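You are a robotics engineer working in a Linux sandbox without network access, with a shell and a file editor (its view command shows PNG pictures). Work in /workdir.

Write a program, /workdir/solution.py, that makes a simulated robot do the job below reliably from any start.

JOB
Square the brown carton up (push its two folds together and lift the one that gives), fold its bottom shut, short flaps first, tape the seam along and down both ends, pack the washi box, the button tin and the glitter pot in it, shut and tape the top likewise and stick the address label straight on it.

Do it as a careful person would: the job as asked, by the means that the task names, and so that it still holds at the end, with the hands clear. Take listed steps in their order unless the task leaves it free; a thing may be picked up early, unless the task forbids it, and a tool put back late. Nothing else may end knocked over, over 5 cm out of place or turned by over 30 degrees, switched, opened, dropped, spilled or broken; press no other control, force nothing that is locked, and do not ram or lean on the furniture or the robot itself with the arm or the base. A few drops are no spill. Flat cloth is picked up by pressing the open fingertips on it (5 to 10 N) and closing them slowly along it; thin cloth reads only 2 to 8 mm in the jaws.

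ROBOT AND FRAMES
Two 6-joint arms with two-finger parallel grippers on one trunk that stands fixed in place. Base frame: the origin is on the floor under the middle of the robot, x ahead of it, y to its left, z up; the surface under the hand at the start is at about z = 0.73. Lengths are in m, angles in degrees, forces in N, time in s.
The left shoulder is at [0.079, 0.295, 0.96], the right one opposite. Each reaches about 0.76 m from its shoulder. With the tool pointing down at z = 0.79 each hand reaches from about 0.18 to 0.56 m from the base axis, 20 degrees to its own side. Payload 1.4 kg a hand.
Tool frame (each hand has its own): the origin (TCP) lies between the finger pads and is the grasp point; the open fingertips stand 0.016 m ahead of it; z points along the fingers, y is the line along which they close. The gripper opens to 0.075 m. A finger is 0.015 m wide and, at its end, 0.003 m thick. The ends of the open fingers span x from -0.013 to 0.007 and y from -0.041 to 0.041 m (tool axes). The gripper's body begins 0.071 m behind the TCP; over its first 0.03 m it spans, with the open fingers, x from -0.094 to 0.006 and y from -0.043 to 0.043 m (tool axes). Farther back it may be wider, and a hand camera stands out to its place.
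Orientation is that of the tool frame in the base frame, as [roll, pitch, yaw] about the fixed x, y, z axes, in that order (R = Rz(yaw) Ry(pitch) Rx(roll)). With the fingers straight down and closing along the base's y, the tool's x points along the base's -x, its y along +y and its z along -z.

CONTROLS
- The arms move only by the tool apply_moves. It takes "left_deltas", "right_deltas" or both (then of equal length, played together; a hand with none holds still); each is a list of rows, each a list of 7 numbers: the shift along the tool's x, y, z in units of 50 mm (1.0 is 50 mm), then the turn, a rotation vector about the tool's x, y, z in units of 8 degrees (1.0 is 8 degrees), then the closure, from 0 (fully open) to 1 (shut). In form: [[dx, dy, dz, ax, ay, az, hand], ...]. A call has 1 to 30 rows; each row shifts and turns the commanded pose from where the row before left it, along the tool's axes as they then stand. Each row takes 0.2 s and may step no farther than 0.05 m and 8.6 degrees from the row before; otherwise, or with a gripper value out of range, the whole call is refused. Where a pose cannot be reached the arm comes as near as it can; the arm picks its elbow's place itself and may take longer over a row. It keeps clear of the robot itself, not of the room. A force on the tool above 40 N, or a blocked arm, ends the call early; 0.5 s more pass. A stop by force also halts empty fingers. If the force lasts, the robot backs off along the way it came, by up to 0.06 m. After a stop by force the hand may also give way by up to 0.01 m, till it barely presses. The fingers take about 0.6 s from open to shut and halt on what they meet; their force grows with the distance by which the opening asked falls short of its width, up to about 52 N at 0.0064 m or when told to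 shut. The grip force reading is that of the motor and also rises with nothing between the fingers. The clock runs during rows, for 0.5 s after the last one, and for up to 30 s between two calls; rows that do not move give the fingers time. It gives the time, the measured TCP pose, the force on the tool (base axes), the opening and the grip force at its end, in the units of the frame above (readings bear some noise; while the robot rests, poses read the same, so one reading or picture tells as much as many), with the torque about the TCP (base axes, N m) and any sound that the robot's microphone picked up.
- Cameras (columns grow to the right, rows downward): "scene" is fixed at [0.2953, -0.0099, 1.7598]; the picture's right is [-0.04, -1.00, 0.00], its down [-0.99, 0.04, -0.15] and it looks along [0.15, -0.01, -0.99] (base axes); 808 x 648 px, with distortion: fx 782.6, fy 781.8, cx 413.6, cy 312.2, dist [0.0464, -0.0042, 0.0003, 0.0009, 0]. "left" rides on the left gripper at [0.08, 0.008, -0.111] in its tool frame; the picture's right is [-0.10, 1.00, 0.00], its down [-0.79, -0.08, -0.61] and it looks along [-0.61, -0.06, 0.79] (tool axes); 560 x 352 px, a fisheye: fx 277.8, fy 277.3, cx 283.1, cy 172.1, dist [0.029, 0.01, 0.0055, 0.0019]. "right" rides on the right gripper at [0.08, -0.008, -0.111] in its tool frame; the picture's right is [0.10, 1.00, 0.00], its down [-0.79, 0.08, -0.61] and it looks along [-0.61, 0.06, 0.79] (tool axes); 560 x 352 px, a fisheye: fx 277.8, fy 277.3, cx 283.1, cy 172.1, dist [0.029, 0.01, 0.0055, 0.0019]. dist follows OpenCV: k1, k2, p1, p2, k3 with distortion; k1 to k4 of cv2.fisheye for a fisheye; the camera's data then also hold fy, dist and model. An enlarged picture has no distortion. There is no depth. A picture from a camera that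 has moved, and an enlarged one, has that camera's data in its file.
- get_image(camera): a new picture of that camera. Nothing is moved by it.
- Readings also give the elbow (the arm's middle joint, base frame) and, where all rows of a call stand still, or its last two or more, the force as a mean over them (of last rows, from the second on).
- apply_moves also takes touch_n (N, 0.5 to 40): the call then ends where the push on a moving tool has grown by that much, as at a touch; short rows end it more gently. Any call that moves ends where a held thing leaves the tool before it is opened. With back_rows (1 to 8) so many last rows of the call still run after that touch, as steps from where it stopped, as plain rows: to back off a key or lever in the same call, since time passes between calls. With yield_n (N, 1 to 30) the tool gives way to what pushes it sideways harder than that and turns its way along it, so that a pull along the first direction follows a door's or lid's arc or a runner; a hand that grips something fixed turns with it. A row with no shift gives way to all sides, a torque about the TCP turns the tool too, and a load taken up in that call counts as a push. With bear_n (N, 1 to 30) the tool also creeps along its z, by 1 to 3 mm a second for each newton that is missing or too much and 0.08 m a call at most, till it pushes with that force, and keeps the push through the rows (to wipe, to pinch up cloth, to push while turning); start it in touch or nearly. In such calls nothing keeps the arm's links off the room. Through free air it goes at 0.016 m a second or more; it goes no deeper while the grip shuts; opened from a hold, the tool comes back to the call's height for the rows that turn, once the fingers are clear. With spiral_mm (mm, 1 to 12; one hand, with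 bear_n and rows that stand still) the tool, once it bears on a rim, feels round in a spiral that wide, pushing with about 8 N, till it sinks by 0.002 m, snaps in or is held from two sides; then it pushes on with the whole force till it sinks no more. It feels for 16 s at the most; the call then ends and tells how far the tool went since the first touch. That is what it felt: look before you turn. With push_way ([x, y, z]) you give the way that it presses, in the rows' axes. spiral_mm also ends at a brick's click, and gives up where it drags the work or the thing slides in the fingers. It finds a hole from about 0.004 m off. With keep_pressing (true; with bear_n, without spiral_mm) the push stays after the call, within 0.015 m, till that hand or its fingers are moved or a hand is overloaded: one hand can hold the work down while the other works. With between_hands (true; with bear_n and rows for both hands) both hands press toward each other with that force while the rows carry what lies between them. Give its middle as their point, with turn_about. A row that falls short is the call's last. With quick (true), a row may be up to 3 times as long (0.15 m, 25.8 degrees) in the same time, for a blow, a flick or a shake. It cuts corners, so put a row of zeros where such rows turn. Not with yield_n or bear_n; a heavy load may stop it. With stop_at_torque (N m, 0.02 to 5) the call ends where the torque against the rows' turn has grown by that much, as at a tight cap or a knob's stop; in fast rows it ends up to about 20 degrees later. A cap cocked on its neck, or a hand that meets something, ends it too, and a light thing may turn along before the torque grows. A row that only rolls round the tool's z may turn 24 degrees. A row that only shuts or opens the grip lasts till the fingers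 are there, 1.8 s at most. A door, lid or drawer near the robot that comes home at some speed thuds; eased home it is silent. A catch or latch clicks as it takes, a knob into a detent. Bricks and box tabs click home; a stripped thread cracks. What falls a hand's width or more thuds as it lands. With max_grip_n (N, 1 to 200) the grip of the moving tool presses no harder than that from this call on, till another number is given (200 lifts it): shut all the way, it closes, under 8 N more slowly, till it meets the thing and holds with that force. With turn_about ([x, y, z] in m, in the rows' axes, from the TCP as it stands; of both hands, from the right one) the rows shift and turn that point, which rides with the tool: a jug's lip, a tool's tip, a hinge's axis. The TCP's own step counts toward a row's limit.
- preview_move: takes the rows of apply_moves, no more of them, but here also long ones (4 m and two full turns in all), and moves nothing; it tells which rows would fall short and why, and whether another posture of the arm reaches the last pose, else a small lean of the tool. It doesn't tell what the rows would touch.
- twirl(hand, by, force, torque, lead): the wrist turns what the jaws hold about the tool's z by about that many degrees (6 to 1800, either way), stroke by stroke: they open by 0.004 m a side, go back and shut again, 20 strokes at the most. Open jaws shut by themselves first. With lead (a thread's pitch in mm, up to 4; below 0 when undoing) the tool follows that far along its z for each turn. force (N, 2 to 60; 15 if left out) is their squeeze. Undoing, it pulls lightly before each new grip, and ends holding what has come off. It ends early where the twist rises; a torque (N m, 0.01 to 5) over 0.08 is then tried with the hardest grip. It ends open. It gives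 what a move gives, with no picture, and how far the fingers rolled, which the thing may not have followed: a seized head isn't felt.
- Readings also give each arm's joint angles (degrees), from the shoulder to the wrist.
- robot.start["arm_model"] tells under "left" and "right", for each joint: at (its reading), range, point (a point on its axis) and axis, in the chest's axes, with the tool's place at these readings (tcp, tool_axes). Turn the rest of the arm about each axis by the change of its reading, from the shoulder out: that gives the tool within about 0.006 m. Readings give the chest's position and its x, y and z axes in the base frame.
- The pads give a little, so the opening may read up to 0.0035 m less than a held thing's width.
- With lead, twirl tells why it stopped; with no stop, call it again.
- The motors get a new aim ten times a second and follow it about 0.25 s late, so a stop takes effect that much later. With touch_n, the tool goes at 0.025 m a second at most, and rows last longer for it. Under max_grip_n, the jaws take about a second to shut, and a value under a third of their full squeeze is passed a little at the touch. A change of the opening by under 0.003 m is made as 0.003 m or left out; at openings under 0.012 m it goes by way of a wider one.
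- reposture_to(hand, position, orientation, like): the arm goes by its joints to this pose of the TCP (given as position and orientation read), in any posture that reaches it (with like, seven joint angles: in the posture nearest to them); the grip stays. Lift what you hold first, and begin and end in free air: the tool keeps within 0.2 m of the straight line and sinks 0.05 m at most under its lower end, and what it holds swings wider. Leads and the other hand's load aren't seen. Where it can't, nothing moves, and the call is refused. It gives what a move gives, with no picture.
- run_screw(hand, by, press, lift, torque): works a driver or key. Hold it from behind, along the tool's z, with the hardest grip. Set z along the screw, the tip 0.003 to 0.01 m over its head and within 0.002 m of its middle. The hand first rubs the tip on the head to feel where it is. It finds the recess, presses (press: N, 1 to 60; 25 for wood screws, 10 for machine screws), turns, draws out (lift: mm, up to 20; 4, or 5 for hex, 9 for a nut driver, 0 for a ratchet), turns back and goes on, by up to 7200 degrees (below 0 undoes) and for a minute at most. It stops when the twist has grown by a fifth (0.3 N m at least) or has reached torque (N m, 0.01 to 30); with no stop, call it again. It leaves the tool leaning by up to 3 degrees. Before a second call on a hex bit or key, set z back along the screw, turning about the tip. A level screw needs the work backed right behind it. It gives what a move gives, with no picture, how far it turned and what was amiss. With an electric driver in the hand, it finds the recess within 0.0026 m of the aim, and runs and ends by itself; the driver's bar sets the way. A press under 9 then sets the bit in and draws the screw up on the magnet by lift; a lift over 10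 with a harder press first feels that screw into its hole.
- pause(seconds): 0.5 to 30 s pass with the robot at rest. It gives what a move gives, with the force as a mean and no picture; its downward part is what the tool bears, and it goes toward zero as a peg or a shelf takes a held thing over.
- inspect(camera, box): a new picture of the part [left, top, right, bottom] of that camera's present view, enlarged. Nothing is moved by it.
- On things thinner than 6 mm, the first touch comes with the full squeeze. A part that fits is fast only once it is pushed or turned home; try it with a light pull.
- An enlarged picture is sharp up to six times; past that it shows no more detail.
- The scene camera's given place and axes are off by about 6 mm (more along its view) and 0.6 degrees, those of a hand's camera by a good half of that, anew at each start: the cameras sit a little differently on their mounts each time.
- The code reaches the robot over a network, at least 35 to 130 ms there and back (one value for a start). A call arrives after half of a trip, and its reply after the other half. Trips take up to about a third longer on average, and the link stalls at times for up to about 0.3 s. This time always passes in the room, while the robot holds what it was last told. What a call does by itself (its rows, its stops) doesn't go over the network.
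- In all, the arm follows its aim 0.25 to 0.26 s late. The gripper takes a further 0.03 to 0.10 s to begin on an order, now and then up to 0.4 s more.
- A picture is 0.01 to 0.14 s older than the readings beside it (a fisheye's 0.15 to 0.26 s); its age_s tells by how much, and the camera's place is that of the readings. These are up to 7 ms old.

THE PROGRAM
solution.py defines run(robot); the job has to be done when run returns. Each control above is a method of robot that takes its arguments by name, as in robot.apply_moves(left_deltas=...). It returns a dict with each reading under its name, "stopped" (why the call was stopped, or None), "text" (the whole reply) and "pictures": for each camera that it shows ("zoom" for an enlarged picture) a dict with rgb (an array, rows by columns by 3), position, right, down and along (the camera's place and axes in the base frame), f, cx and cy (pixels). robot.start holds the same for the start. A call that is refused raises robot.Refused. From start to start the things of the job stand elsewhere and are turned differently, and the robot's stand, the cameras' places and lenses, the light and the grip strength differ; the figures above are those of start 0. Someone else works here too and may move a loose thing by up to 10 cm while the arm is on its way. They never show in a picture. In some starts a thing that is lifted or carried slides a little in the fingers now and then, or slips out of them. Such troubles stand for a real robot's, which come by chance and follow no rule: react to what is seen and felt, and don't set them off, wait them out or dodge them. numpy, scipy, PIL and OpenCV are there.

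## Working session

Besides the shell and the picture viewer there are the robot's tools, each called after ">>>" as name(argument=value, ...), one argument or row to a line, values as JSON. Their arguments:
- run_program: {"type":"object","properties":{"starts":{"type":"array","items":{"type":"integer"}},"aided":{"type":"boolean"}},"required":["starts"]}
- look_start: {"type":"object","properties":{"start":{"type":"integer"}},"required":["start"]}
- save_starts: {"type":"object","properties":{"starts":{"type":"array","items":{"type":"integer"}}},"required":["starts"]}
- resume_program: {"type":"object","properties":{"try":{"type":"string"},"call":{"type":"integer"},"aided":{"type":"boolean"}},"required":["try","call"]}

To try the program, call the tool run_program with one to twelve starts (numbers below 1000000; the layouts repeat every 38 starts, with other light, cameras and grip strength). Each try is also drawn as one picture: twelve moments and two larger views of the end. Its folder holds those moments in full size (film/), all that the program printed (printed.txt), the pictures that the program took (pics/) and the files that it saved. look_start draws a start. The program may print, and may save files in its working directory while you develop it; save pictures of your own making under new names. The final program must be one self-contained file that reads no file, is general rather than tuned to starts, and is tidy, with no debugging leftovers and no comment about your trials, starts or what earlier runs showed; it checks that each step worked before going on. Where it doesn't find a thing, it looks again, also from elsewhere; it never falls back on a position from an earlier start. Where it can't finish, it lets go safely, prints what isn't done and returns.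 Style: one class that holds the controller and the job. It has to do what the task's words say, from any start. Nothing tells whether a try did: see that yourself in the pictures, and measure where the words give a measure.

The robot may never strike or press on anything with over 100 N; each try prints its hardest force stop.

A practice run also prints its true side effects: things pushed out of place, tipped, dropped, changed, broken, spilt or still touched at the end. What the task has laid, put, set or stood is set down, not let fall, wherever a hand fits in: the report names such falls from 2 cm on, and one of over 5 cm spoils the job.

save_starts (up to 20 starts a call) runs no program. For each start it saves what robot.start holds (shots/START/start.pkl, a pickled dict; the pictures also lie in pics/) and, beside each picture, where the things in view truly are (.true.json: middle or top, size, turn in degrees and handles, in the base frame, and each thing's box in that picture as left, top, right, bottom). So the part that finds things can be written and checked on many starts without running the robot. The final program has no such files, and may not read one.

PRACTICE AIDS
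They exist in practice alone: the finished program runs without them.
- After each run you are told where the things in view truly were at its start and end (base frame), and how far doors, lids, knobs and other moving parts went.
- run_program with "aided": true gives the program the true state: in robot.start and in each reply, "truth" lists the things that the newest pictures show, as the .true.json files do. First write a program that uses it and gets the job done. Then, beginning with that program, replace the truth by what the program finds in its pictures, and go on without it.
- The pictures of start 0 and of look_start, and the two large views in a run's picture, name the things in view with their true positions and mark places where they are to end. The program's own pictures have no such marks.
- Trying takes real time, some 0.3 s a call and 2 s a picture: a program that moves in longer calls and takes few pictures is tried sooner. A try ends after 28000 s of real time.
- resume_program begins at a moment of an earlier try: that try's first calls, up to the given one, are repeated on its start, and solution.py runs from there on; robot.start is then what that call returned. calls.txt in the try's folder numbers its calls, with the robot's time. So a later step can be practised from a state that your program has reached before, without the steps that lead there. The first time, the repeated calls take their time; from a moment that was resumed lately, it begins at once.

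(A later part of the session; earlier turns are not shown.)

```bash
cd /workdir && cat src/10_geo.py src/20_ctl.py
```

```text
"""Squares up, closes, packs, tapes and labels a carton with two arms."""
from collections import namedtuple
from itertools import product

import cv2
import numpy as np
from scipy import ndimage, optimize
from scipy.spatial.transform import Rotation

X, Y, Z = np.eye(3)
DOWN = np.diag([-1.0, 1.0, -1.0])
HANDS = ('left', 'right')
SIDE = {'left': 1, 'right': -1}
BASE = {hand: np.array([0.06, 0.3 * SIDE[hand], 0.96]) for hand in HANDS}
OPEN, SHUT = 0.0, 1.0
JOINT_RANGE = np.array([[-148, 173], [-88, 118], [2, 175], [-88, 88], [2, 178], [-118, 118]])
STIFFNESS = np.array([300, 300, 300, 25, 14, 12])
FINGERTIP = 0.016

TABLE = 0.73
HALF_LENGTH, HALF_WIDTH, WALL, FLAP, CARD = 0.1134, 0.0833, 0.096, 0.08, 0.0035
HEADING = 15
ROLLER, ROLLER_RADIUS = np.array([0.231, -0.034, 0.0]), 0.012
GUN_GRIP, GUN_MIDDLE, GUN_WEIGHT = np.array([0.035, 0.0, -0.007]), np.array([0.11, 0.012, 0.0]), 4.9
MAT, FLOOR = TABLE + 0.006, TABLE + 0.008
GOODS = {'washi box': (0.1, 0.046, 0.028), 'button tin': (0.052, 0.052, 0.032), 'glitter pot': (0.042, 0.042, 0.05)}
SLOTS = {'washi box': (-0.032, -0.032, 0), 'button tin': (-0.028, 0.064, -20), 'glitter pot': (0.03, -0.006, 0)}
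HANDLE_WIDTH, HANDLE_END = 0.022, 0.065
LABEL_HEIGHT, LABEL_OFFSET = TABLE + 0.081, 0.036
LABEL = 0.076, 0.114, 0
GUN_ROLL, ROLL_RADIUS = np.array([0.126, 0.027, 0.0]), 0.0535
# How the tape gun may rest: its roll and pitch, and the height of its handle.
STANCES = {'flat': (0, 0, 0.029), 'flipped': (180, -3, 0.022), 'on its nose': (90, -7, 0.018), 'on its roll': (-90, -20, 0.032)}
GUN_OUTLINE = np.array([ROLLER] + [(x, y, z) for z in (-0.03, 0.03) for x, y in (
    (-0.062, 0), (0.1, 0.078), (0.15, 0.078), (0.245, -0.03), (0.235, -0.047))])
GUN_PLATE = np.array([(x, y, -0.027) for x, y in ((0.048, -0.015), (0.048, 0.04), (0.155, 0.044), (0.241, -0.027), (0.232, -0.037))])
FINGERS = np.array([(x, side * y, z) for side in (1, -1) for x, y, z in (
    (0.007, 0.003, 0.016), (-0.006, 0.003, 0.016), (0.01, 0.009, -0.015), (0.012, 0.016, -0.05), (-0.066, 0.008, -0.05))])
LYING, UPENDED, UPRIGHT = TABLE, TABLE + 0.177, TABLE + 0.097


def unit(vector):
    return np.asarray(vector, float) / np.linalg.norm(vector)


def sin(degrees):
    return np.sin(np.radians(degrees))


def cos(degrees):
    return np.cos(np.radians(degrees))


def wrap(degrees, period=360):
    return (degrees + period / 2) % period - period / 2


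def flat(vector):
    return vector * np.array([1, 1, 0])


def bearing(vector):
    return np.degrees(np.arctan2(vector[1], vector[0]))


def turn(axis, degrees):
    x, y, z = unit(axis)
    cross = np.array([[0, -z, y], [z, 0, -x], [-y, x, 0]])
    return np.eye(3) + sin(degrees) * cross + (1 - cos(degrees)) * cross @ cross


def turn_vector(axes):
    return Rotation.from_matrix(axes).as_rotvec(degrees=True)


def axes_from(z, x):
    z = unit(z)
    x = unit(x - z * (x @ z))
    return np.column_stack([x, np.cross(z, x), z])


def tip(point, axes):
    """The tool pose that puts the fingertips at a point."""
    return np.asarray(point, float) - FINGERTIP * axes[:, 2], axes


def leaning(hand, sideways, forward, yaw=0):
    """Tool axes with the fingers down, tilted toward the other hand and away from the robot."""
    return turn(Z, yaw) @ turn(X, -SIDE[hand] * sideways) @ turn(Y, -forward) @ DOWN


def slanting(hand, slope, forward, yaw):
    """Tool axes with the fingers sloping down toward the other hand, closing level, the camera on top."""
    return turn(Z, yaw) @ turn(Y, -forward) @ turn(X, -SIDE[hand] * (90 - slope)) @ turn(Z, -90 * -SIDE[hand]) @ DOWN


def joints(hand, position, axes):
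    """Joint angles for a tool pose, and the arm's stretch (over 1: out of reach)."""
    mirror = -SIDE[hand]
    wrist = position - axes @ [0.044, 0, 0.1664] - BASE[hand]
    heading = bearing(wrist)
    local = turn(Z, -heading) @ axes
    pitch, yaw = np.arctan2(-local[2, 2], local[0, 2]), np.arcsin(np.clip(local[1, 2], -1, 1))
    out = np.hypot(*wrist[:2]) - 0.02 - 0.074 * np.cos(pitch)
    up = wrist[2] + 0.074 * np.sin(pitch)
    upper, fore, span = 0.264, 0.25224, np.hypot(out, up)
    shoulder = np.arctan2(out, up) - np.arccos(np.clip((upper**2 + span**2 - fore**2) / (2 * upper * span), -1, 1))
    elbow = np.pi + 0.24018 - np.arccos(np.clip((upper**2 + fore**2 - span**2) / (2 * upper * fore), -1, 1))
    back = np.array([np.sin(pitch), 0, np.cos(pitch)]) @ local
    roll = np.arctan2(back[1], -back[0])
    rest = np.degrees([shoulder, elbow, pitch - shoulder - elbow + np.pi / 2, np.pi / 2 - mirror * yaw, mirror * roll])
    return np.r_[mirror * heading, rest], span / (upper + fore)


def tool_pose(hand, angles):
    """The tool pose for joint angles."""
    mirror = -SIDE[hand]
    heading, shoulder, elbow, bend, yaw, roll = angles
    forearm = shoulder + elbow - 13.761
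    arm = turn(Z, mirror * heading)
    link = arm @ turn(Y, shoulder + elbow + bend - 90)
    axes = link @ turn(Z, mirror * (90 - yaw)) @ axes_from(X, -Z) @ turn(Z, mirror * roll)
    wrist = arm @ (0.02 * X + 0.264 * turn(Y, shoulder) @ Z + 0.25224 * turn(Y, forearm) @ Z) + 0.074 * link @ X
    return wrist + BASE[hand] + axes @ [0.044, 0, 0.1664], axes


def margin(hand, position, axes):
    """How far a pose lies inside the arm's reach, in about degrees."""
    angles, stretch = joints(hand, position, axes)
    return min((angles - JOINT_RANGE[:, 0]).min(), (JOINT_RANGE[:, 1] - angles).min(), (1 - stretch) * 500)


def pressing(hand, point, roll):
    """The steepest pose in which the fingertips reach down on a point."""
    poses = [tip(point, leaning(hand, 0, lean, bearing(point - BASE[hand])) @ turn(Z, roll)) for lean in range(10, 66, 5)]
    return next((pose for pose in poses if min(margin(hand, pose[0] + up * Z, pose[1]) for up in (-0.01, 0.04)) > 5), poses[-1])


NUDGES = [turn(axis, by) for axis in (X, Y, Z, X + Y, X - Y, X + Z, X - Z, Y + Z, Y - Z) for by in (2, -2)]


def eased(hand, position, axes, pivot):
    """The pose, tilted about a point of the tool as far as is needed to reach it, or else one near it."""
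    point = position + axes @ pivot
    for _ in range(30):
        if margin(hand, point - axes @ pivot, axes) >= 2:
            break
        axes = max((nudge @ axes for nudge in NUDGES), key=lambda a: margin(hand, point - a @ pivot, a))
    position = point - axes @ pivot
    if margin(hand, position, axes) > 0:
        return position, axes
    return tool_pose(hand, np.clip(joints(hand, position, axes)[0], JOINT_RANGE[:, 0] + [2, 2, 22, 2, 2, 2], JOINT_RANGE[:, 1] - 2))


def pushing(hand, position, axes, forces):
    """The aim at which the soft arm, at this pose, exerts the forces, each given with its point on the tool."""
    angles = joints(hand, position, axes)[0]
    poses = [tool_pose(hand, angles + step) for step in np.vstack([np.zeros(6), np.eye(6)])]
    torque = np.zeros(6)
    for point, force in forces:
        places = np.array([p + a @ point for p, a in poses])
        torque += np.degrees(places[1:] - places[0]) @ force
    if not torque.any():
        return position, axes
    return tool_pose(hand, np.clip(angles + np.degrees(torque / STIFFNESS), *(JOINT_RANGE + [1, -1]).T))


# An upright box: the middle of its top, its turn, and its length, width and height.
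Block = namedtuple('Block', 'top yaw size')

# The resting tape gun: the middle of its handle, its turn, and its stance.
Gun = namedtuple('Gun', 'handle yaw stance')

# How the label is pinched: from how far round its side, with what slope across and tilt along it, and the camera's side.
Pinch = namedtuple('Pinch', 'hand side slope tilt flip')

# The open hand as balls in the tool's axes: x, y, z and radius. The first eight are the fingers.
HAND_BALLS = np.array([(x, side * y, z, radius) for x, y, z, radius in (
    (-0.003, 0.038, 0.012, 0.007), (0, 0.038, -0.02, 0.008), (-0.025, 0.038, -0.012, 0.008), (-0.05, 0.038, -0.036, 0.008),
    (-0.08, 0.036, -0.064, 0.01), (-0.08, 0.03, -0.088, 0.016), (-0.008, 0.03, -0.088, 0.016), (-0.044, 0.01, -0.125, 0.04),
    (-0.044, 0.01, -0.17, 0.04), (0.04, 0, -0.122, 0.01), (0.088, 0.005, -0.12, 0.02)) for side in (1, -1)])


def distance(points, block):
    local = (points - block.top) @ turn(Z, block.yaw)
    local[..., :2] = abs(local[..., :2]) - np.array(block.size[:2]) / 2
    return np.linalg.norm(np.maximum(local, 0), axis=-1)


def balls(position, axes, closure=OPEN):
    centres = HAND_BALLS[:, :3].copy()
    centres[:8, 1] *= 1 - 0.9 * closure
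    return position + centres @ axes.T


def swept(hand, start, end, count):
    """Poses on the way between two sets of joint angles, raised at the shoulder where the hand would dip."""
    way = np.linspace(start, end, count + 1)
    lowest = np.array([balls(*tool_pose(hand, angles))[:, 2].min() for angles in way])
    way[:, 1] -= 150 * np.maximum(np.linspace(lowest[0], lowest[-1], count + 1) - lowest, 0)
    return [tool_pose(hand, angles) for angles in way[1:]]


def gap(pose, other):
    """The least gap between two hands."""
    apart = np.linalg.norm(balls(*pose)[:, None] - balls(*other), axis=-1)
    return (apart - HAND_BALLS[:, 3] - HAND_BALLS[:, 3:]).min()


def clearance(position, axes, blocks, closure=OPEN):
    """The least gap between the hand and the blocks or the mat."""
    points, radii = balls(position, axes, closure), HAND_BALLS[:, 3]
    return min((points[:, 2] - MAT - radii)[6:].min(), *((distance(points, block) - radii).min() for block in blocks))


PARKED = {hand: tip(BASE[hand] + 0.08 * Z + radius * turn(Z, heading) @ X, leaning(hand, 0, 35, heading))
          for hand, heading, radius in (('left', -3, 0.22), ('right', -100, 0.3))}
CARRYING_HOLD, TAPING_HOLD = turn(Y, -25) @ DOWN, turn(Y, -20) @ turn(Z, 180) @ DOWN


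class Packer:
    """Drives both arms through the job. A move that is stopped raises InterruptedError,
    and a step that cannot be finished RuntimeError."""

    def __init__(self, robot):
        self.robot = robot
        self.now = robot.start
        self.aim = {hand: self.pose(hand) for hand in HANDS}
        self.closure = {hand: OPEN for hand in HANDS}
        self.goal = dict(self.aim)
        self.sag = {hand: (np.zeros(3), np.eye(3)) for hand in HANDS}
        self.push = {hand: np.zeros(3) for hand in HANDS}
        self.pivot = {hand: FINGERTIP * Z for hand in HANDS}
        self.load = {hand: (np.zeros(3), np.zeros(3)) for hand in HANDS}
        self.hold = self.gun_home = None
        self.things, self.wood = {}, {}
        self.eye_error = np.zeros(3)
        self.track = self.steer = 0

    # Moving

    def pose(self, hand):
        axes = Rotation.from_euler('xyz', self.now[hand + '_orientation'], degrees=True).as_matrix()
        return np.array(self.now[hand + '_position'], float), axes

    def tip_of(self, hand):
        position, axes = self.pose(hand)
        return position + axes @ self.pivot[hand]

    def play(self, poses, **limits):
        count = max(map(len, poses.values()), default=0)
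        for first in range(0, count, 30):
            deltas = {}
            for hand, way in poses.items():
                rows = deltas[hand + '_deltas'] = []
                for position, axes in way[first:first + 30]:
                    at, facing = self.aim[hand]
                    rows.append([*(facing.T @ (position - at) / 0.05).tolist(),
                                 *(turn_vector(facing.T @ axes) / 8).tolist(), float(self.closure[hand])])
                    self.aim[hand] = position, axes
            self.now = self.robot.apply_moves(**deltas, **limits)
            if self.now['stopped'] or any(' hand out' in key for key in self.now):
                for hand in poses:
                    self.aim[hand] = self.goal[hand] = self.pose(hand)
                raise InterruptedError(self.now['stopped'] or 'a pose was out of reach')

    def move(self, step=0.03, degrees=7, **ways):
        """Takes each named hand straight through a pose or a list of poses, in step with the other.

        A pose may carry a third item, the force with which the hand pushes from there on."""
        ways = {hand: way if isinstance(way, list) else [way] for hand, way in ways.items()}
        poses = {hand: [self.aim[hand]] for hand in ways}
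        for index in range(max(map(len, ways.values()), default=0)):
            legs = {}
            for hand, way in ways.items():
                position, axes, *push = way[min(index, len(way) - 1)]
                self.push[hand] = push[0] if push else self.push[hand]
                self.goal[hand] = position, axes = eased(hand, position, axes, self.pivot[hand])
                droop, twist = self.sag[hand]
                position, axes = eased(hand, position + droop, twist @ axes, self.pivot[hand])
                position, axes = pushing(hand, position, axes, [(self.pivot[hand], self.push[hand]), self.load[hand]])
                at, facing = poses[hand][-1]
                legs[hand] = at, facing, position - at, turn_vector(facing.T @ axes)
            count = max(1, *(int(np.ceil(max(np.linalg.norm(shift) / step, np.linalg.norm(roll) / degrees) - 1e-6))
                             for _, _, shift, roll in legs.values()))
            for hand, (at, facing, shift, roll) in legs.items():
                poses[hand] += [(at + part * shift, facing @ Rotation.from_rotvec(part * roll, degrees=True).as_matrix())
                                for part in np.arange(1, count + 1) / count]
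        self.play({hand: way[1:] for hand, way in poses.items()})

    def swing(self, **goals):
        """Takes each named hand to a pose by its joints, through free air."""
        ends = {}
        for hand, goal in goals.items():
            self.sag[hand], self.push[hand] = (np.zeros(3), np.eye(3)), np.zeros(3)
            self.goal[hand] = eased(hand, *goal[:2], self.pivot[hand])
            end = pushing(hand, *self.goal[hand], [self.load[hand]])
            ends[hand] = np.clip(joints(hand, *self.aim[hand])[0], *JOINT_RANGE.T), joints(hand, *end)[0]
        for count in range(1, 200):
            poses = {hand: [self.aim[hand]] + swept(hand, *ends[hand], count) for hand in ends}
            if all(np.linalg.norm(p[0] - q[0]) < 0.045 and np.linalg.norm(turn_vector(p[1].T @ q[1])) < 8.3
                   for way in poses.values() for p, q in zip(way, way[1:])):
                break
        self.play({hand: way[1:] for hand, way in poses.items()})

    def shift(self, step=0.03, **shifts):
        self.move(step, **{hand: (self.goal[hand][0] + by, self.goal[hand][1]) for hand, by in shifts.items()})

    def lift(self, height, *hands):
        """Ends the hands' push and raises them."""
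        self.push.update({hand: np.zeros(3) for hand in hands})
        self.shift(**{hand: height * Z for hand in hands})

    def lag(self, hand):
        """How far the working point is off its goal."""
        position, axes = self.goal[hand]
        return self.tip_of(hand) - position - axes @ self.pivot[hand]

    def trim(self, *hands):
        """Measures how far the soft arms hang off their goal in free air, and allows for it from here on."""
        for hand in hands:
            (position, axes), (wanted, facing), (droop, twist) = self.pose(hand), self.goal[hand], self.sag[hand]
            self.sag[hand] = droop + 0.8 * (wanted - position), twist @ Rotation.from_rotvec(
                0.8 * turn_vector(facing @ axes.T), degrees=True).as_matrix()
        self.move(**{hand: self.goal[hand] for hand in hands})

    def grip(self, force=200, **closures):
        self.closure.update(closures)
        self.play({hand: [self.aim[hand]] for hand in closures}, max_grip_n=force)

    def wait(self, seconds):
        self.now = self.robot.pause(seconds=seconds)

    def park(self, *hands):
        """Takes the hands up and aside, out of the scene camera's view."""
        away = {hand: PARKED[hand] for hand in hands or HANDS if not self.parked(hand)}
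        if away:
            self.swing(**away)

    def parked(self, hand):
        return np.linalg.norm(self.goal[hand][0] - PARKED[hand][0]) < 0.001

    def realign(self):
        """Gives the parked hands their pose outright: after a stop it is only roughly known where they aim."""
        for hand, (position, axes) in PARKED.items():
            self.now = self.robot.reposture_to(hand=hand, position=position.tolist(), like=list(self.now[hand + '_joint angles']),
                                               orientation=Rotation.from_matrix(axes).as_euler('xyz', degrees=True).tolist())
            self.aim[hand] = position, axes
```

```bash
cd /workdir && cat src/60_pack.py src/70_label.py src/80_job.py
```

```text
    # The goods

    def others(self, name=None):
        return [block for other, block in self.things.items() if other != name]

    def grasp(self, thing, yaw, lean):
        """The pose that takes a thing by its sides, the camera toward yaw + 180 and lowered by the lean."""
        length, width, height = thing.size
        offset = [0.45 * (width - length), 0, FINGERTIP * cos(lean) - 0.011 - 0.2 * height]
        return thing.top + turn(Z, yaw) @ offset, leaning('left', 0, lean, yaw)

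    def best_grasp(self, hand, name, thing, leans):
        """Worth, yaw and lean of the best way to take a thing. The worth is below zero where there is none."""
        def worth(yaw, lean):
            position, axes = self.grasp(thing, yaw, lean)
            reach = min(margin(hand, position + up * Z, axes) for up in (0, 0.07)) - 2
            return reach if reach < 0 else min(1.5 * reach, 1000 * clearance(position, axes, blocks) - 5, 20) * (1 - abs(lean) / 150)

        blocks = self.others(name)
        yaws = range(-180, 180, 12) if thing.size[0] == thing.size[1] else (thing.yaw, thing.yaw + 180)
        return max((worth(yaw, lean), yaw, lean) for yaw in yaws for lean in leans)

    def take(self, hand, name, yaw, lean):
        """Lifts a thing a little. False where it turns out to lie elsewhere."""
        thing = self.things[name]
        position, axes = self.grasp(thing, yaw, lean)
        self.closure[hand] = OPEN
        self.travel(hand, position + 0.065 * Z, axes)
        self.trim(hand)
        seen = fit_thing(self.glance(hand), name, thing.top, 0.12)
        if not seen:
            raise InterruptedError(f'the {name} is not where it was')
        if np.linalg.norm(seen.top - thing.top) > 0.025 or abs(wrap(seen.yaw - thing.yaw, 180)) > 12:
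            self.things[name] = seen
            return False
        self.move(0.012, **{hand: [(position + seen.top - thing.top + up * Z, axes) for up in (0.045, 0)]})
        self.grip(12, **{hand: SHUT})
        self.shift(0.015, **{hand: 0.07 * Z})
        if min(abs(self.now[hand + '_opening'] - width) for width in GOODS[name]) > 0.007:
            self.shift(0.015, **{hand: -0.07 * Z})
            self.grip(**{hand: OPEN})
            raise InterruptedError(f'the fingers missed the {name}')
        return True

    def travel(self, hand, position, axes):
        """Goes to a pose by way of a height that clears the open carton."""
        self.rise(hand)
        self.swing(**{hand: (np.r_[position[:2], self.ceiling(position)], axes)})
        if self.ceiling(position) > position[2]:
            self.move(**{hand: (position, axes)})

    def rise(self, *hands):
        for hand in hands:
            height = self.ceiling(self.goal[hand][0]) - self.goal[hand][0][2]
            if height > 0:
                self.lift(height, hand)

    def ceiling(self, position):
        near = distance(np.r_[position[:2], TABLE], self.things['carton'])
        return max(position[2], np.interp(near, [0.1, 0.2], [self.things['carton'].top[2] + 0.07, 0.9]), 0.9)

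    def set_down(self, hand, pose):
        """Lowers a held thing from a little above a pose, lets go of it and draws the hand up."""
        self.move(0.015, **{hand: (pose[0] + 0.02 * Z, pose[1])})
        self.trim(hand)
        self.move(0.006, **{hand: (pose[0] - 0.002 * Z, pose[1])})
        self.grip(**{hand: 1 - (self.now[hand + '_opening'] + 0.013) / 0.075})
        self.shift(0.015, **{hand: 0.055 * Z})

    def free_spot(self, hand, name, lean):
        """Where a hand at this lean can put a thing so that the right hand can take it for the carton."""
        best = 0, None, None
        for x in self.place[0] + np.arange(-0.05, 0.11, 0.035):
            for y in np.arange(-0.145, -0.04, 0.02):
                for yaw in range(-120, 121, 30):
                    spot = Block(np.array([x, y, TABLE + GOODS[name][2]]), yaw, GOODS[name])
                    position, axes = self.grasp(spot, yaw, lean)
                    worth = min(1.5 * margin(hand, position + 0.07 * Z, axes) - 3, 1.5 * margin(hand, position, axes) - 3,
                                1000 * clearance(position, axes, self.others(name)) - 5, 25,
                                1000 * min(distance(spot.top, block) for block in self.others(name)) - 500 * spot.size[0] - 15)
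                    if worth > best[0]:
                        worth = min(worth, self.best_grasp('right', name, spot, [SLOTS[name][2]])[0])
                        best = max(best, (worth, spot, yaw), key=lambda choice: choice[0])
        return best[1:]

    def bring_near(self, hand, name, yaw, lean):
        """Moves a thing to where the right hand reaches it with the fingers down."""
        spot, turned = self.free_spot(hand, name, lean)
        if spot is None:
            raise RuntimeError(f'there is no room for the {name} beside the carton')
        if self.take(hand, name, yaw, lean):
            position, axes = self.grasp(spot, turned, lean)
            self.travel(hand, position + 0.06 * Z, axes)
            self.set_down(hand, (position, axes))
            self.things[name] = spot

    def drag(self, hand, top, by, roll, force):
        """Presses the fingertips on the top of a thing and draws it along."""
        position, axes = pressing(hand, top, roll)
        self.closure[hand] = SHUT
        self.travel(hand, position + 0.03 * Z, axes)
        self.trim(hand)
        self.move(0.008, **{hand: [(position, axes)] + [(*pressing(hand, top + part * by, roll), -force * Z) for part in (0, 0.33, 0.67, 1)]})
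        self.move(**{hand: (*pressing(hand, top + by + 0.05 * Z, roll), 0 * Z)})

    def draw_near(self, name):
        """Draws a thing that no hand can take toward the left arm, or first aside where something is in the way."""
        def legs(aside):
            inward = flat(BASE['left'] - thing.top - aside)
            return [leg for leg in (aside, unit(inward) * max(np.linalg.norm(inward) - 0.47, 0.04)) if leg.any()]

        def worth(aside, roll):
            corners = np.cumsum([thing.top, *legs(aside)], axis=0)
            way = np.linspace(corners[:-1], corners[1:], 5)[1:].reshape(-1, 3)
            room = min(min(distance(way - thing.size[2] * Z, block).min() for block in blocks) - thing.size[0] / 2,
                       *(clearance(*pressing('left', point, roll), blocks, SHUT) for point in (thing.top, *way)))
            return 10 * min(room, 0.012) + min(*(distance(way[-1], block) for block in blocks), 0.1) - 0.2 * np.linalg.norm(aside)

        thing, blocks = self.things[name], self.others(name)
        asides = [0 * X] + [length * turn(Z, heading) @ X for length in (0.08, 0.13, 0.18) for heading in range(60, 301, 15)]
        aside, roll = max(product(asides, (-90, 90)), key=lambda way: worth(*way))
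        self.things[name] = self.resting(thing, thing.top + legs(aside)[0])
        self.drag('left', thing.top, self.things[name].top - thing.top, roll, 9)

    def put_in(self, name, yaw):
        """Takes a thing with the right hand and sets it on the carton's floor."""
        across, along, lean = SLOTS[name]

        def over(across, along, up):
            spot = Block(self.at(across, along, 0) * [1, 1, 0] + (FLOOR + GOODS[name][2] + up) * Z, 0, GOODS[name])
            return self.grasp(spot, self.yaw - 90, lean)

        entry = 0.8 * along - 0.007
        if not self.take('right', name, yaw, lean):
            return False
        self.travel('right', *over(0, entry, 0.19))
        self.trim('right')
        self.move(0.02, right=[over(0, entry, 0.07), over(across, along, 0.055)])
        self.set_down('right', over(across, along, 0))
        self.move(0.02, right=[over(0, entry, 0.08), over(0, entry, 0.19)])
        return True

    def is_packed(self, name):
        """Looks into the carton for a thing."""
        camera = self.peek('right', self.at(0, 0, -WALL), self.at(0, -0.03, 0.27))
        seen = fit_thing(camera, name, np.r_[self.middle[:2], FLOOR + GOODS[name][2]], HALF_LENGTH, True)
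        return bool(seen) and distance(seen.top, self.things['carton']) == 0

    def advance(self, name):
        """Takes a thing one step toward the carton. True where that step has put it in."""
        thing = self.things[name]
        worth, yaw, _ = self.best_grasp('right', name, thing, [SLOTS[name][2]])
        if worth > 3:
            return self.put_in(name, yaw)
        (worth, yaw, lean), hand = max((self.best_grasp(hand, name, thing, range(20, 45, 6)), hand) for hand in HANDS)
        if worth > 0:
            self.bring_near(hand, name, yaw, lean)
        else:
            self.draw_near(name)
        return False

    def pack(self, name):
        for _ in range(10):
            try:
                self.find_carton()
                if not self.advance(name):
                    self.rise(*HANDS)
                    continue
            except InterruptedError:
                self.recover()
                self.find_carton()
            if not self.is_packed(name):
                self.find_thing(name)
                if distance(self.things[name].top, self.things['carton']) > 0:
                    continue
            del self.things[name]
            return
        raise RuntimeError(f'the {name} is not in the carton')

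    # The label

    def pinch(self, middle, yaw, way, tilt, shift):
        """The pose that holds a label by its free end, which points toward yaw - 90, shifted in the label's axes."""
        frame = turn(Z, yaw)
        axes = frame @ turn(Y, -way.slope * np.sign(way.side)) @ turn(X, -tilt) @ turn(Z, way.side) @ axes_from(Y, way.flip * X)
        return tip(middle + frame @ (shift + [0.018 * sin(way.side), -0.041 - 0.007 * abs(sin(way.side)), 0]), axes)

    def peeling(self, way):
        """Poses above the label's free end, before it, on it, and on the way off the feeder."""
        back = -0.04 * turn(Z, 0.7 * way.side) @ Y
        return [self.pinch(*self.label, way, way.tilt, shift) for shift in (
            back + 0.09 * Z, back, 0 * Z, 0.02 * Z - 0.004 * Y, 0.05 * Z - 0.012 * Y, 0.1 * Z - 0.02 * Y)]

    def laying(self, middle, yaw, way):
        """Poses that lower the drooping label till its far half lies flat."""
        way = way._replace(slope=6 * (abs(way.side) > 45))
        return [self.pinch(middle, yaw, way, tilt, back * Y + up * Z) for back, up, tilt in (
            (0.02, 0.11, 15), (0.018, 0.06, 15), (0.012, 0.04, 20), (0.005, 0.022, 28), (0, 0.009, 33))]

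    def plan_laying(self, way, place):
        """Cost, yaw and side of the seam of the best way to lay the label on the carton at a place, and the pinning hand's roll."""
        other, choices = HANDS[way.hand == 'left'], [(np.inf,)]
        for yaw, flap in product(self.yaw + np.arange(0, 360, 10), (np.sign(way.side),) if abs(way.side) > 25 else (1, -1)):
            middle = np.r_[place[:2], UPRIGHT] + flap * LABEL_OFFSET * turn(Z, yaw) @ X
            poses = self.laying(middle, yaw, way)
            reach = min(margin(way.hand, *pose) for pose in poses[::2])
            if reach > 9 and SIDE[way.hand] * poses[-1][1][1, 2] < -0.3 and clearance(*poses[-1], self.others('carton')) > 0.02:
                room, roll = max((gap(poses[-1], pressing(other, middle + 0.035 * turn(Z, yaw) @ Y, roll)), roll) for roll in (-70, 0, 70))
                if room > 0.01:
                    choices.append((abs(wrap(yaw - self.yaw, 180)) / 10 - min(reach, 25) / 2, yaw, flap, roll))
        return min(choices)

    def plan_label(self):
        """The way in which to pinch the label, the carton's place meanwhile, and how to lay the label there."""
        takes = []
        for way in map(Pinch._make, product(HANDS, range(-100, 101, 10), (0, 8, 16), range(0, 41, 10), (1, -1))):
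            if abs(way.side) < 25 or way.flip == np.sign(way.side):
                reach = min(margin(way.hand, *pose) for pose in self.peeling(way)[1:4])
                if reach > 3:
                    takes.append((0.4 * abs(way.side) + abs(way.tilt - 18) + 2 * way.slope - 2 * min(reach, 12), way))
        for (_, way), y in product(sorted(takes), (self.place[1], -0.25, -0.32, -0.38)):
            place = np.array([self.place[0], y, TABLE])
            blocks = Block(place + WALL * Z, 0, (0.3, 0.3, WALL)), self.things['leaflet'], self.things['wall']
            if min(clearance(*pose, blocks) for pose in self.peeling(way)[1:3]) > 0.015:
                cost, *laying = self.plan_laying(way, place)
                if laying:
                    return way, place, laying
        raise RuntimeError('the label is out of reach')

    def peel_label(self, way):
        poses = self.peeling(way)
        self.closure[way.hand] = 0.47
        self.travel(way.hand, *poses[0])
        self.move(0.02, **{way.hand: poses[1]})
        self.trim(way.hand)
        self.trim(way.hand)
        self.move(0.008, **{way.hand: poses[2]})
        self.grip(**{way.hand: SHUT})
        self.move(0.008, **{way.hand: poses[3:]})

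    def lay_label(self, way, yaw, flap, roll):
        """Lays the label on a long flap, straightens it, pins it with the other hand and lets go."""
        hand, other, yaw = way.hand, HANDS[way.hand == 'left'], yaw + wrap(self.yaw - yaw, 180)
        frame = turn(Z, yaw)
        middle = self.middle + 0.004 * Z + flap * LABEL_OFFSET * frame @ X
        poses = self.laying(middle, yaw, way)
        self.travel(hand, *poses[0])
        self.move(0.015, **{hand: poses[1]})
        self.trim(hand)
        self.move(0.008, **{hand: poses[2:]})
        for _ in range(3):
            seen, turned = fit_label(self.look(middle, 0.3), [middle], yaw) or (middle, yaw)
            if abs(turned - yaw) < 2 and np.linalg.norm(seen - middle) < 0.006:
                break
            position, axes = self.goal[hand]
            back = turn(Z, yaw - turned)
            self.move(0.008, 3, **{hand: (middle + back @ (position - seen), back @ axes)})
        position, axes = pressing(other, middle + 0.035 * frame @ Y, roll)
        self.closure[other] = SHUT
        self.travel(other, position + 0.04 * Z, axes)
        self.trim(other)
        self.move(0.008, **{other: [(position, axes), (position, axes, -12 * Z)]})
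        self.grip(**{hand: 0.85})
        self.shift(0.008, **{hand: frame @ turn(Z, way.side / 2) @ [0, -0.04, 0.012]})
        self.shift(**{hand: frame @ turn(Z, way.side) @ [0, -0.03, 0.08]})
        self.park(hand)
        self.press_label(other, middle, frame, roll)

    def press_label(self, hand, middle, frame, roll):
        """Dabs the label down all over, from its pinned end on."""
        self.lift(0.014, hand)
        dabs = []
        for row, along in enumerate(np.linspace(0.046, -0.046, 6)):
            for across in np.array([-0.024, 0, 0.024]) * (-1) ** row:
                position, axes = pressing(hand, middle + frame @ [across, along, 0], roll)
                dabs += [(position + up * Z, axes, -force * Z) for up, force in ((0.014, 0), (0, 12), (0, 12), (0.014, 0))]
        self.move(0.012, **{hand: dabs})
        self.lift(0.08, hand)

    def labelled(self):
        """Whether the label lies on the carton."""
        self.find_carton()
        for camera in self.views(self.middle):
            seen = fit_label(camera, [self.at(flap * LABEL_OFFSET, 0, 0.004) for flap in (1, -1)], self.yaw)
            if seen and abs(seen[1] - self.yaw) > 8:
                print('The label lies askew.')
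            if seen:
                return True
        return False

    def stick_label(self):
        def attempt():
            self.find_label()
            way, place, (yaw, *laying) = self.plan_label()
            for spot in (self.place, place):
                self.arrange(spot, wrap(yaw - self.yaw, 180))
            self.find_label()
            self.peel_label(way)
            self.lay_label(way, yaw, *laying)

        self.insist('sticking the label on', attempt, self.labelled, 3)

    # The job

    def recover(self):
        """Draws the hands back after a stop, and puts down the tape gun where it is still held."""
        for height in (0.06, 0.04, 0.02, 0):
            self.sag = {hand: (np.zeros(3), np.eye(3)) for hand in HANDS}
            try:
                self.lift(height, *(hand for hand in HANDS if not self.parked(hand)))
                if self.hold is not None and self.now['right_opening'] > 0.01:
                    self.swing(right=self.gun_grasp(self.gun_rest, self.hold, 0.1))
                    self.lay_gun(self.gun_rest)
                self.hold, self.pivot['right'], self.load['right'] = None, FINGERTIP * Z, (0 * Z, 0 * Z)
                self.rise(*HANDS)
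                self.park()
                return self.realign()
            except (InterruptedError, self.robot.Refused):
                continue

    def insist(self, what, step, done, tries=4):
        """Repeats a step till a look shows that it has worked."""
        for _ in range(tries):
            try:
                step()
            except InterruptedError:
                self.recover()
            if done():
                return
        raise RuntimeError(f'{what} did not work')

    def find_goods(self):
        """Looks where the feeder and the goods that are not yet packed are."""
        self.find_label()
        for name in GOODS.keys() & self.things.keys():
            self.find_thing(name)

    def prepare(self):
        """Looks the table over, chooses the work place and clears the tape gun from it."""
        self.survey()
        self.gun = self.gun_rest = gun_at(np.clip(self.edge + 0.07, 0.3, 0.4), -0.65, 24)
        self.label = np.array([self.edge + 0.27, 0.2, LABEL_HEIGHT]), 0
        self.find_label()
        mat = feeder_parts(*self.label)[0]
        self.things.update({name: Block(mat.top + size[2] * Z, 0, size) for name, size in GOODS.items()},
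                           carton=Block(np.array([self.edge + 0.18, -0.24, TABLE]), 0, (0, 0, 0)))
        self.find_carton(LYING)
        self.calibrate()
        self.find_goods()
        nearest = min(self.things[name].top[1] - np.hypot(*self.things[name].size[:2]) / 2 for name in (*GOODS, 'feeder'))
        front = np.array([self.edge, np.clip(nearest - 0.19, -0.21, -0.15), TABLE])
        self.place = np.r_[np.clip(min(max(self.edge + 0.15, 0.435), self.edge + distance(front, self.things['leaflet']) - 0.2), 0.405, 0.47), front[1:]]
        self.bring_gun(self.gun_rest)

    def work_on_carton(self, what, step, done, *levels):
        """Repeats a step till a look at the carton shows that it has worked."""
        self.insist(what, step, lambda: self.find_carton(*levels) and done())

    def open_carton(self):
        self.find_carton()
        self.work_on_carton('placing the flat carton', self.slide_flat, lambda: np.linalg.norm(self.middle - self.place) < 0.03 and abs(self.yaw) < 10)
        gaps = iter((0.018, 0.027, 0.014, 0.033))
        self.work_on_carton('squaring the carton', lambda: self.square_up(next(gaps)), lambda: self.shear > 75)
        self.work_on_carton('standing the carton up', self.stand_up, lambda: self.level == UPENDED, LYING, UPENDED)

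    def fold(self):
        def squarely(step):
            if abs(self.yaw - 8) > 17 or np.linalg.norm((self.middle - self.place)[:2]) > 0.035:
                self.arrange(self.place, 8 - self.yaw)
            step()

        def short_flaps():
            if self.flaps[2:].max() > 3:
                self.spread_long_flaps()
                self.find_carton()
            squarely(self.fold_short_flaps)

        self.work_on_carton('folding the short flaps', lambda: squarely(short_flaps), lambda: self.flaps[:2].min() > 45)
        self.work_on_carton('folding the long flaps', lambda: squarely(self.fold_long_flaps), lambda: self.flaps[2:].min() > 35)

    def tape(self):
        """Tapes the seam from each end in turn. Where the tape does not take, the roller is run a little to either side."""
        def attempt():
            self.bring_gun(self.gun_rest)
            self.find_carton()
            self.arrange(self.place, wrap(HEADING - self.yaw, 180))
            self.track = track + next(asides)
            self.tape_half()

        for by in (0, -180):
            self.arrange(self.place, wrap(HEADING - self.yaw, 180) + by)
            track, asides = self.track, iter((0, 0, 0.012, -0.012, 0, 0.024, -0.024, 0))
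            self.insist('taping', attempt, self.half_taped, 8)

    def close_bottom(self):
        self.fold()
        self.tape()

    def turn_carton_over(self):
        self.arrange(self.place, wrap(HEADING - self.yaw, 180))
        self.work_on_carton('turning the carton over', lambda: self.turn_over(np.array([self.place[0], -0.34, TABLE])),
                            lambda: self.flaps.max() < 45, UPENDED, UPRIGHT)
        self.level = UPRIGHT

    def pack_goods(self):
        for name in GOODS:
            self.find_goods()
            self.pack(name)

    def close_top(self):
        self.find_carton()
        self.arrange(self.place, wrap(HEADING - self.yaw, 180))
        self.fold()
        self.tape()

    def put_gun_back(self):
        self.find_carton()
        self.arrange(self.place, 0)
        self.bring_gun(self.gun_home)

    def work(self):
        steps = [self.prepare, self.open_carton, self.close_bottom, self.turn_carton_over, self.pack_goods, self.close_top,
                 self.stick_label, self.put_gun_back]
        try:
            while steps:
                steps[0]()
                steps.pop(0)
            self.park()
        except (RuntimeError, InterruptedError, self.robot.Refused) as trouble:
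            print(f'Stopped because {trouble}. Not done:', ', '.join(step.__name__.replace('_', ' ') for step in steps))
            self.recover()
```

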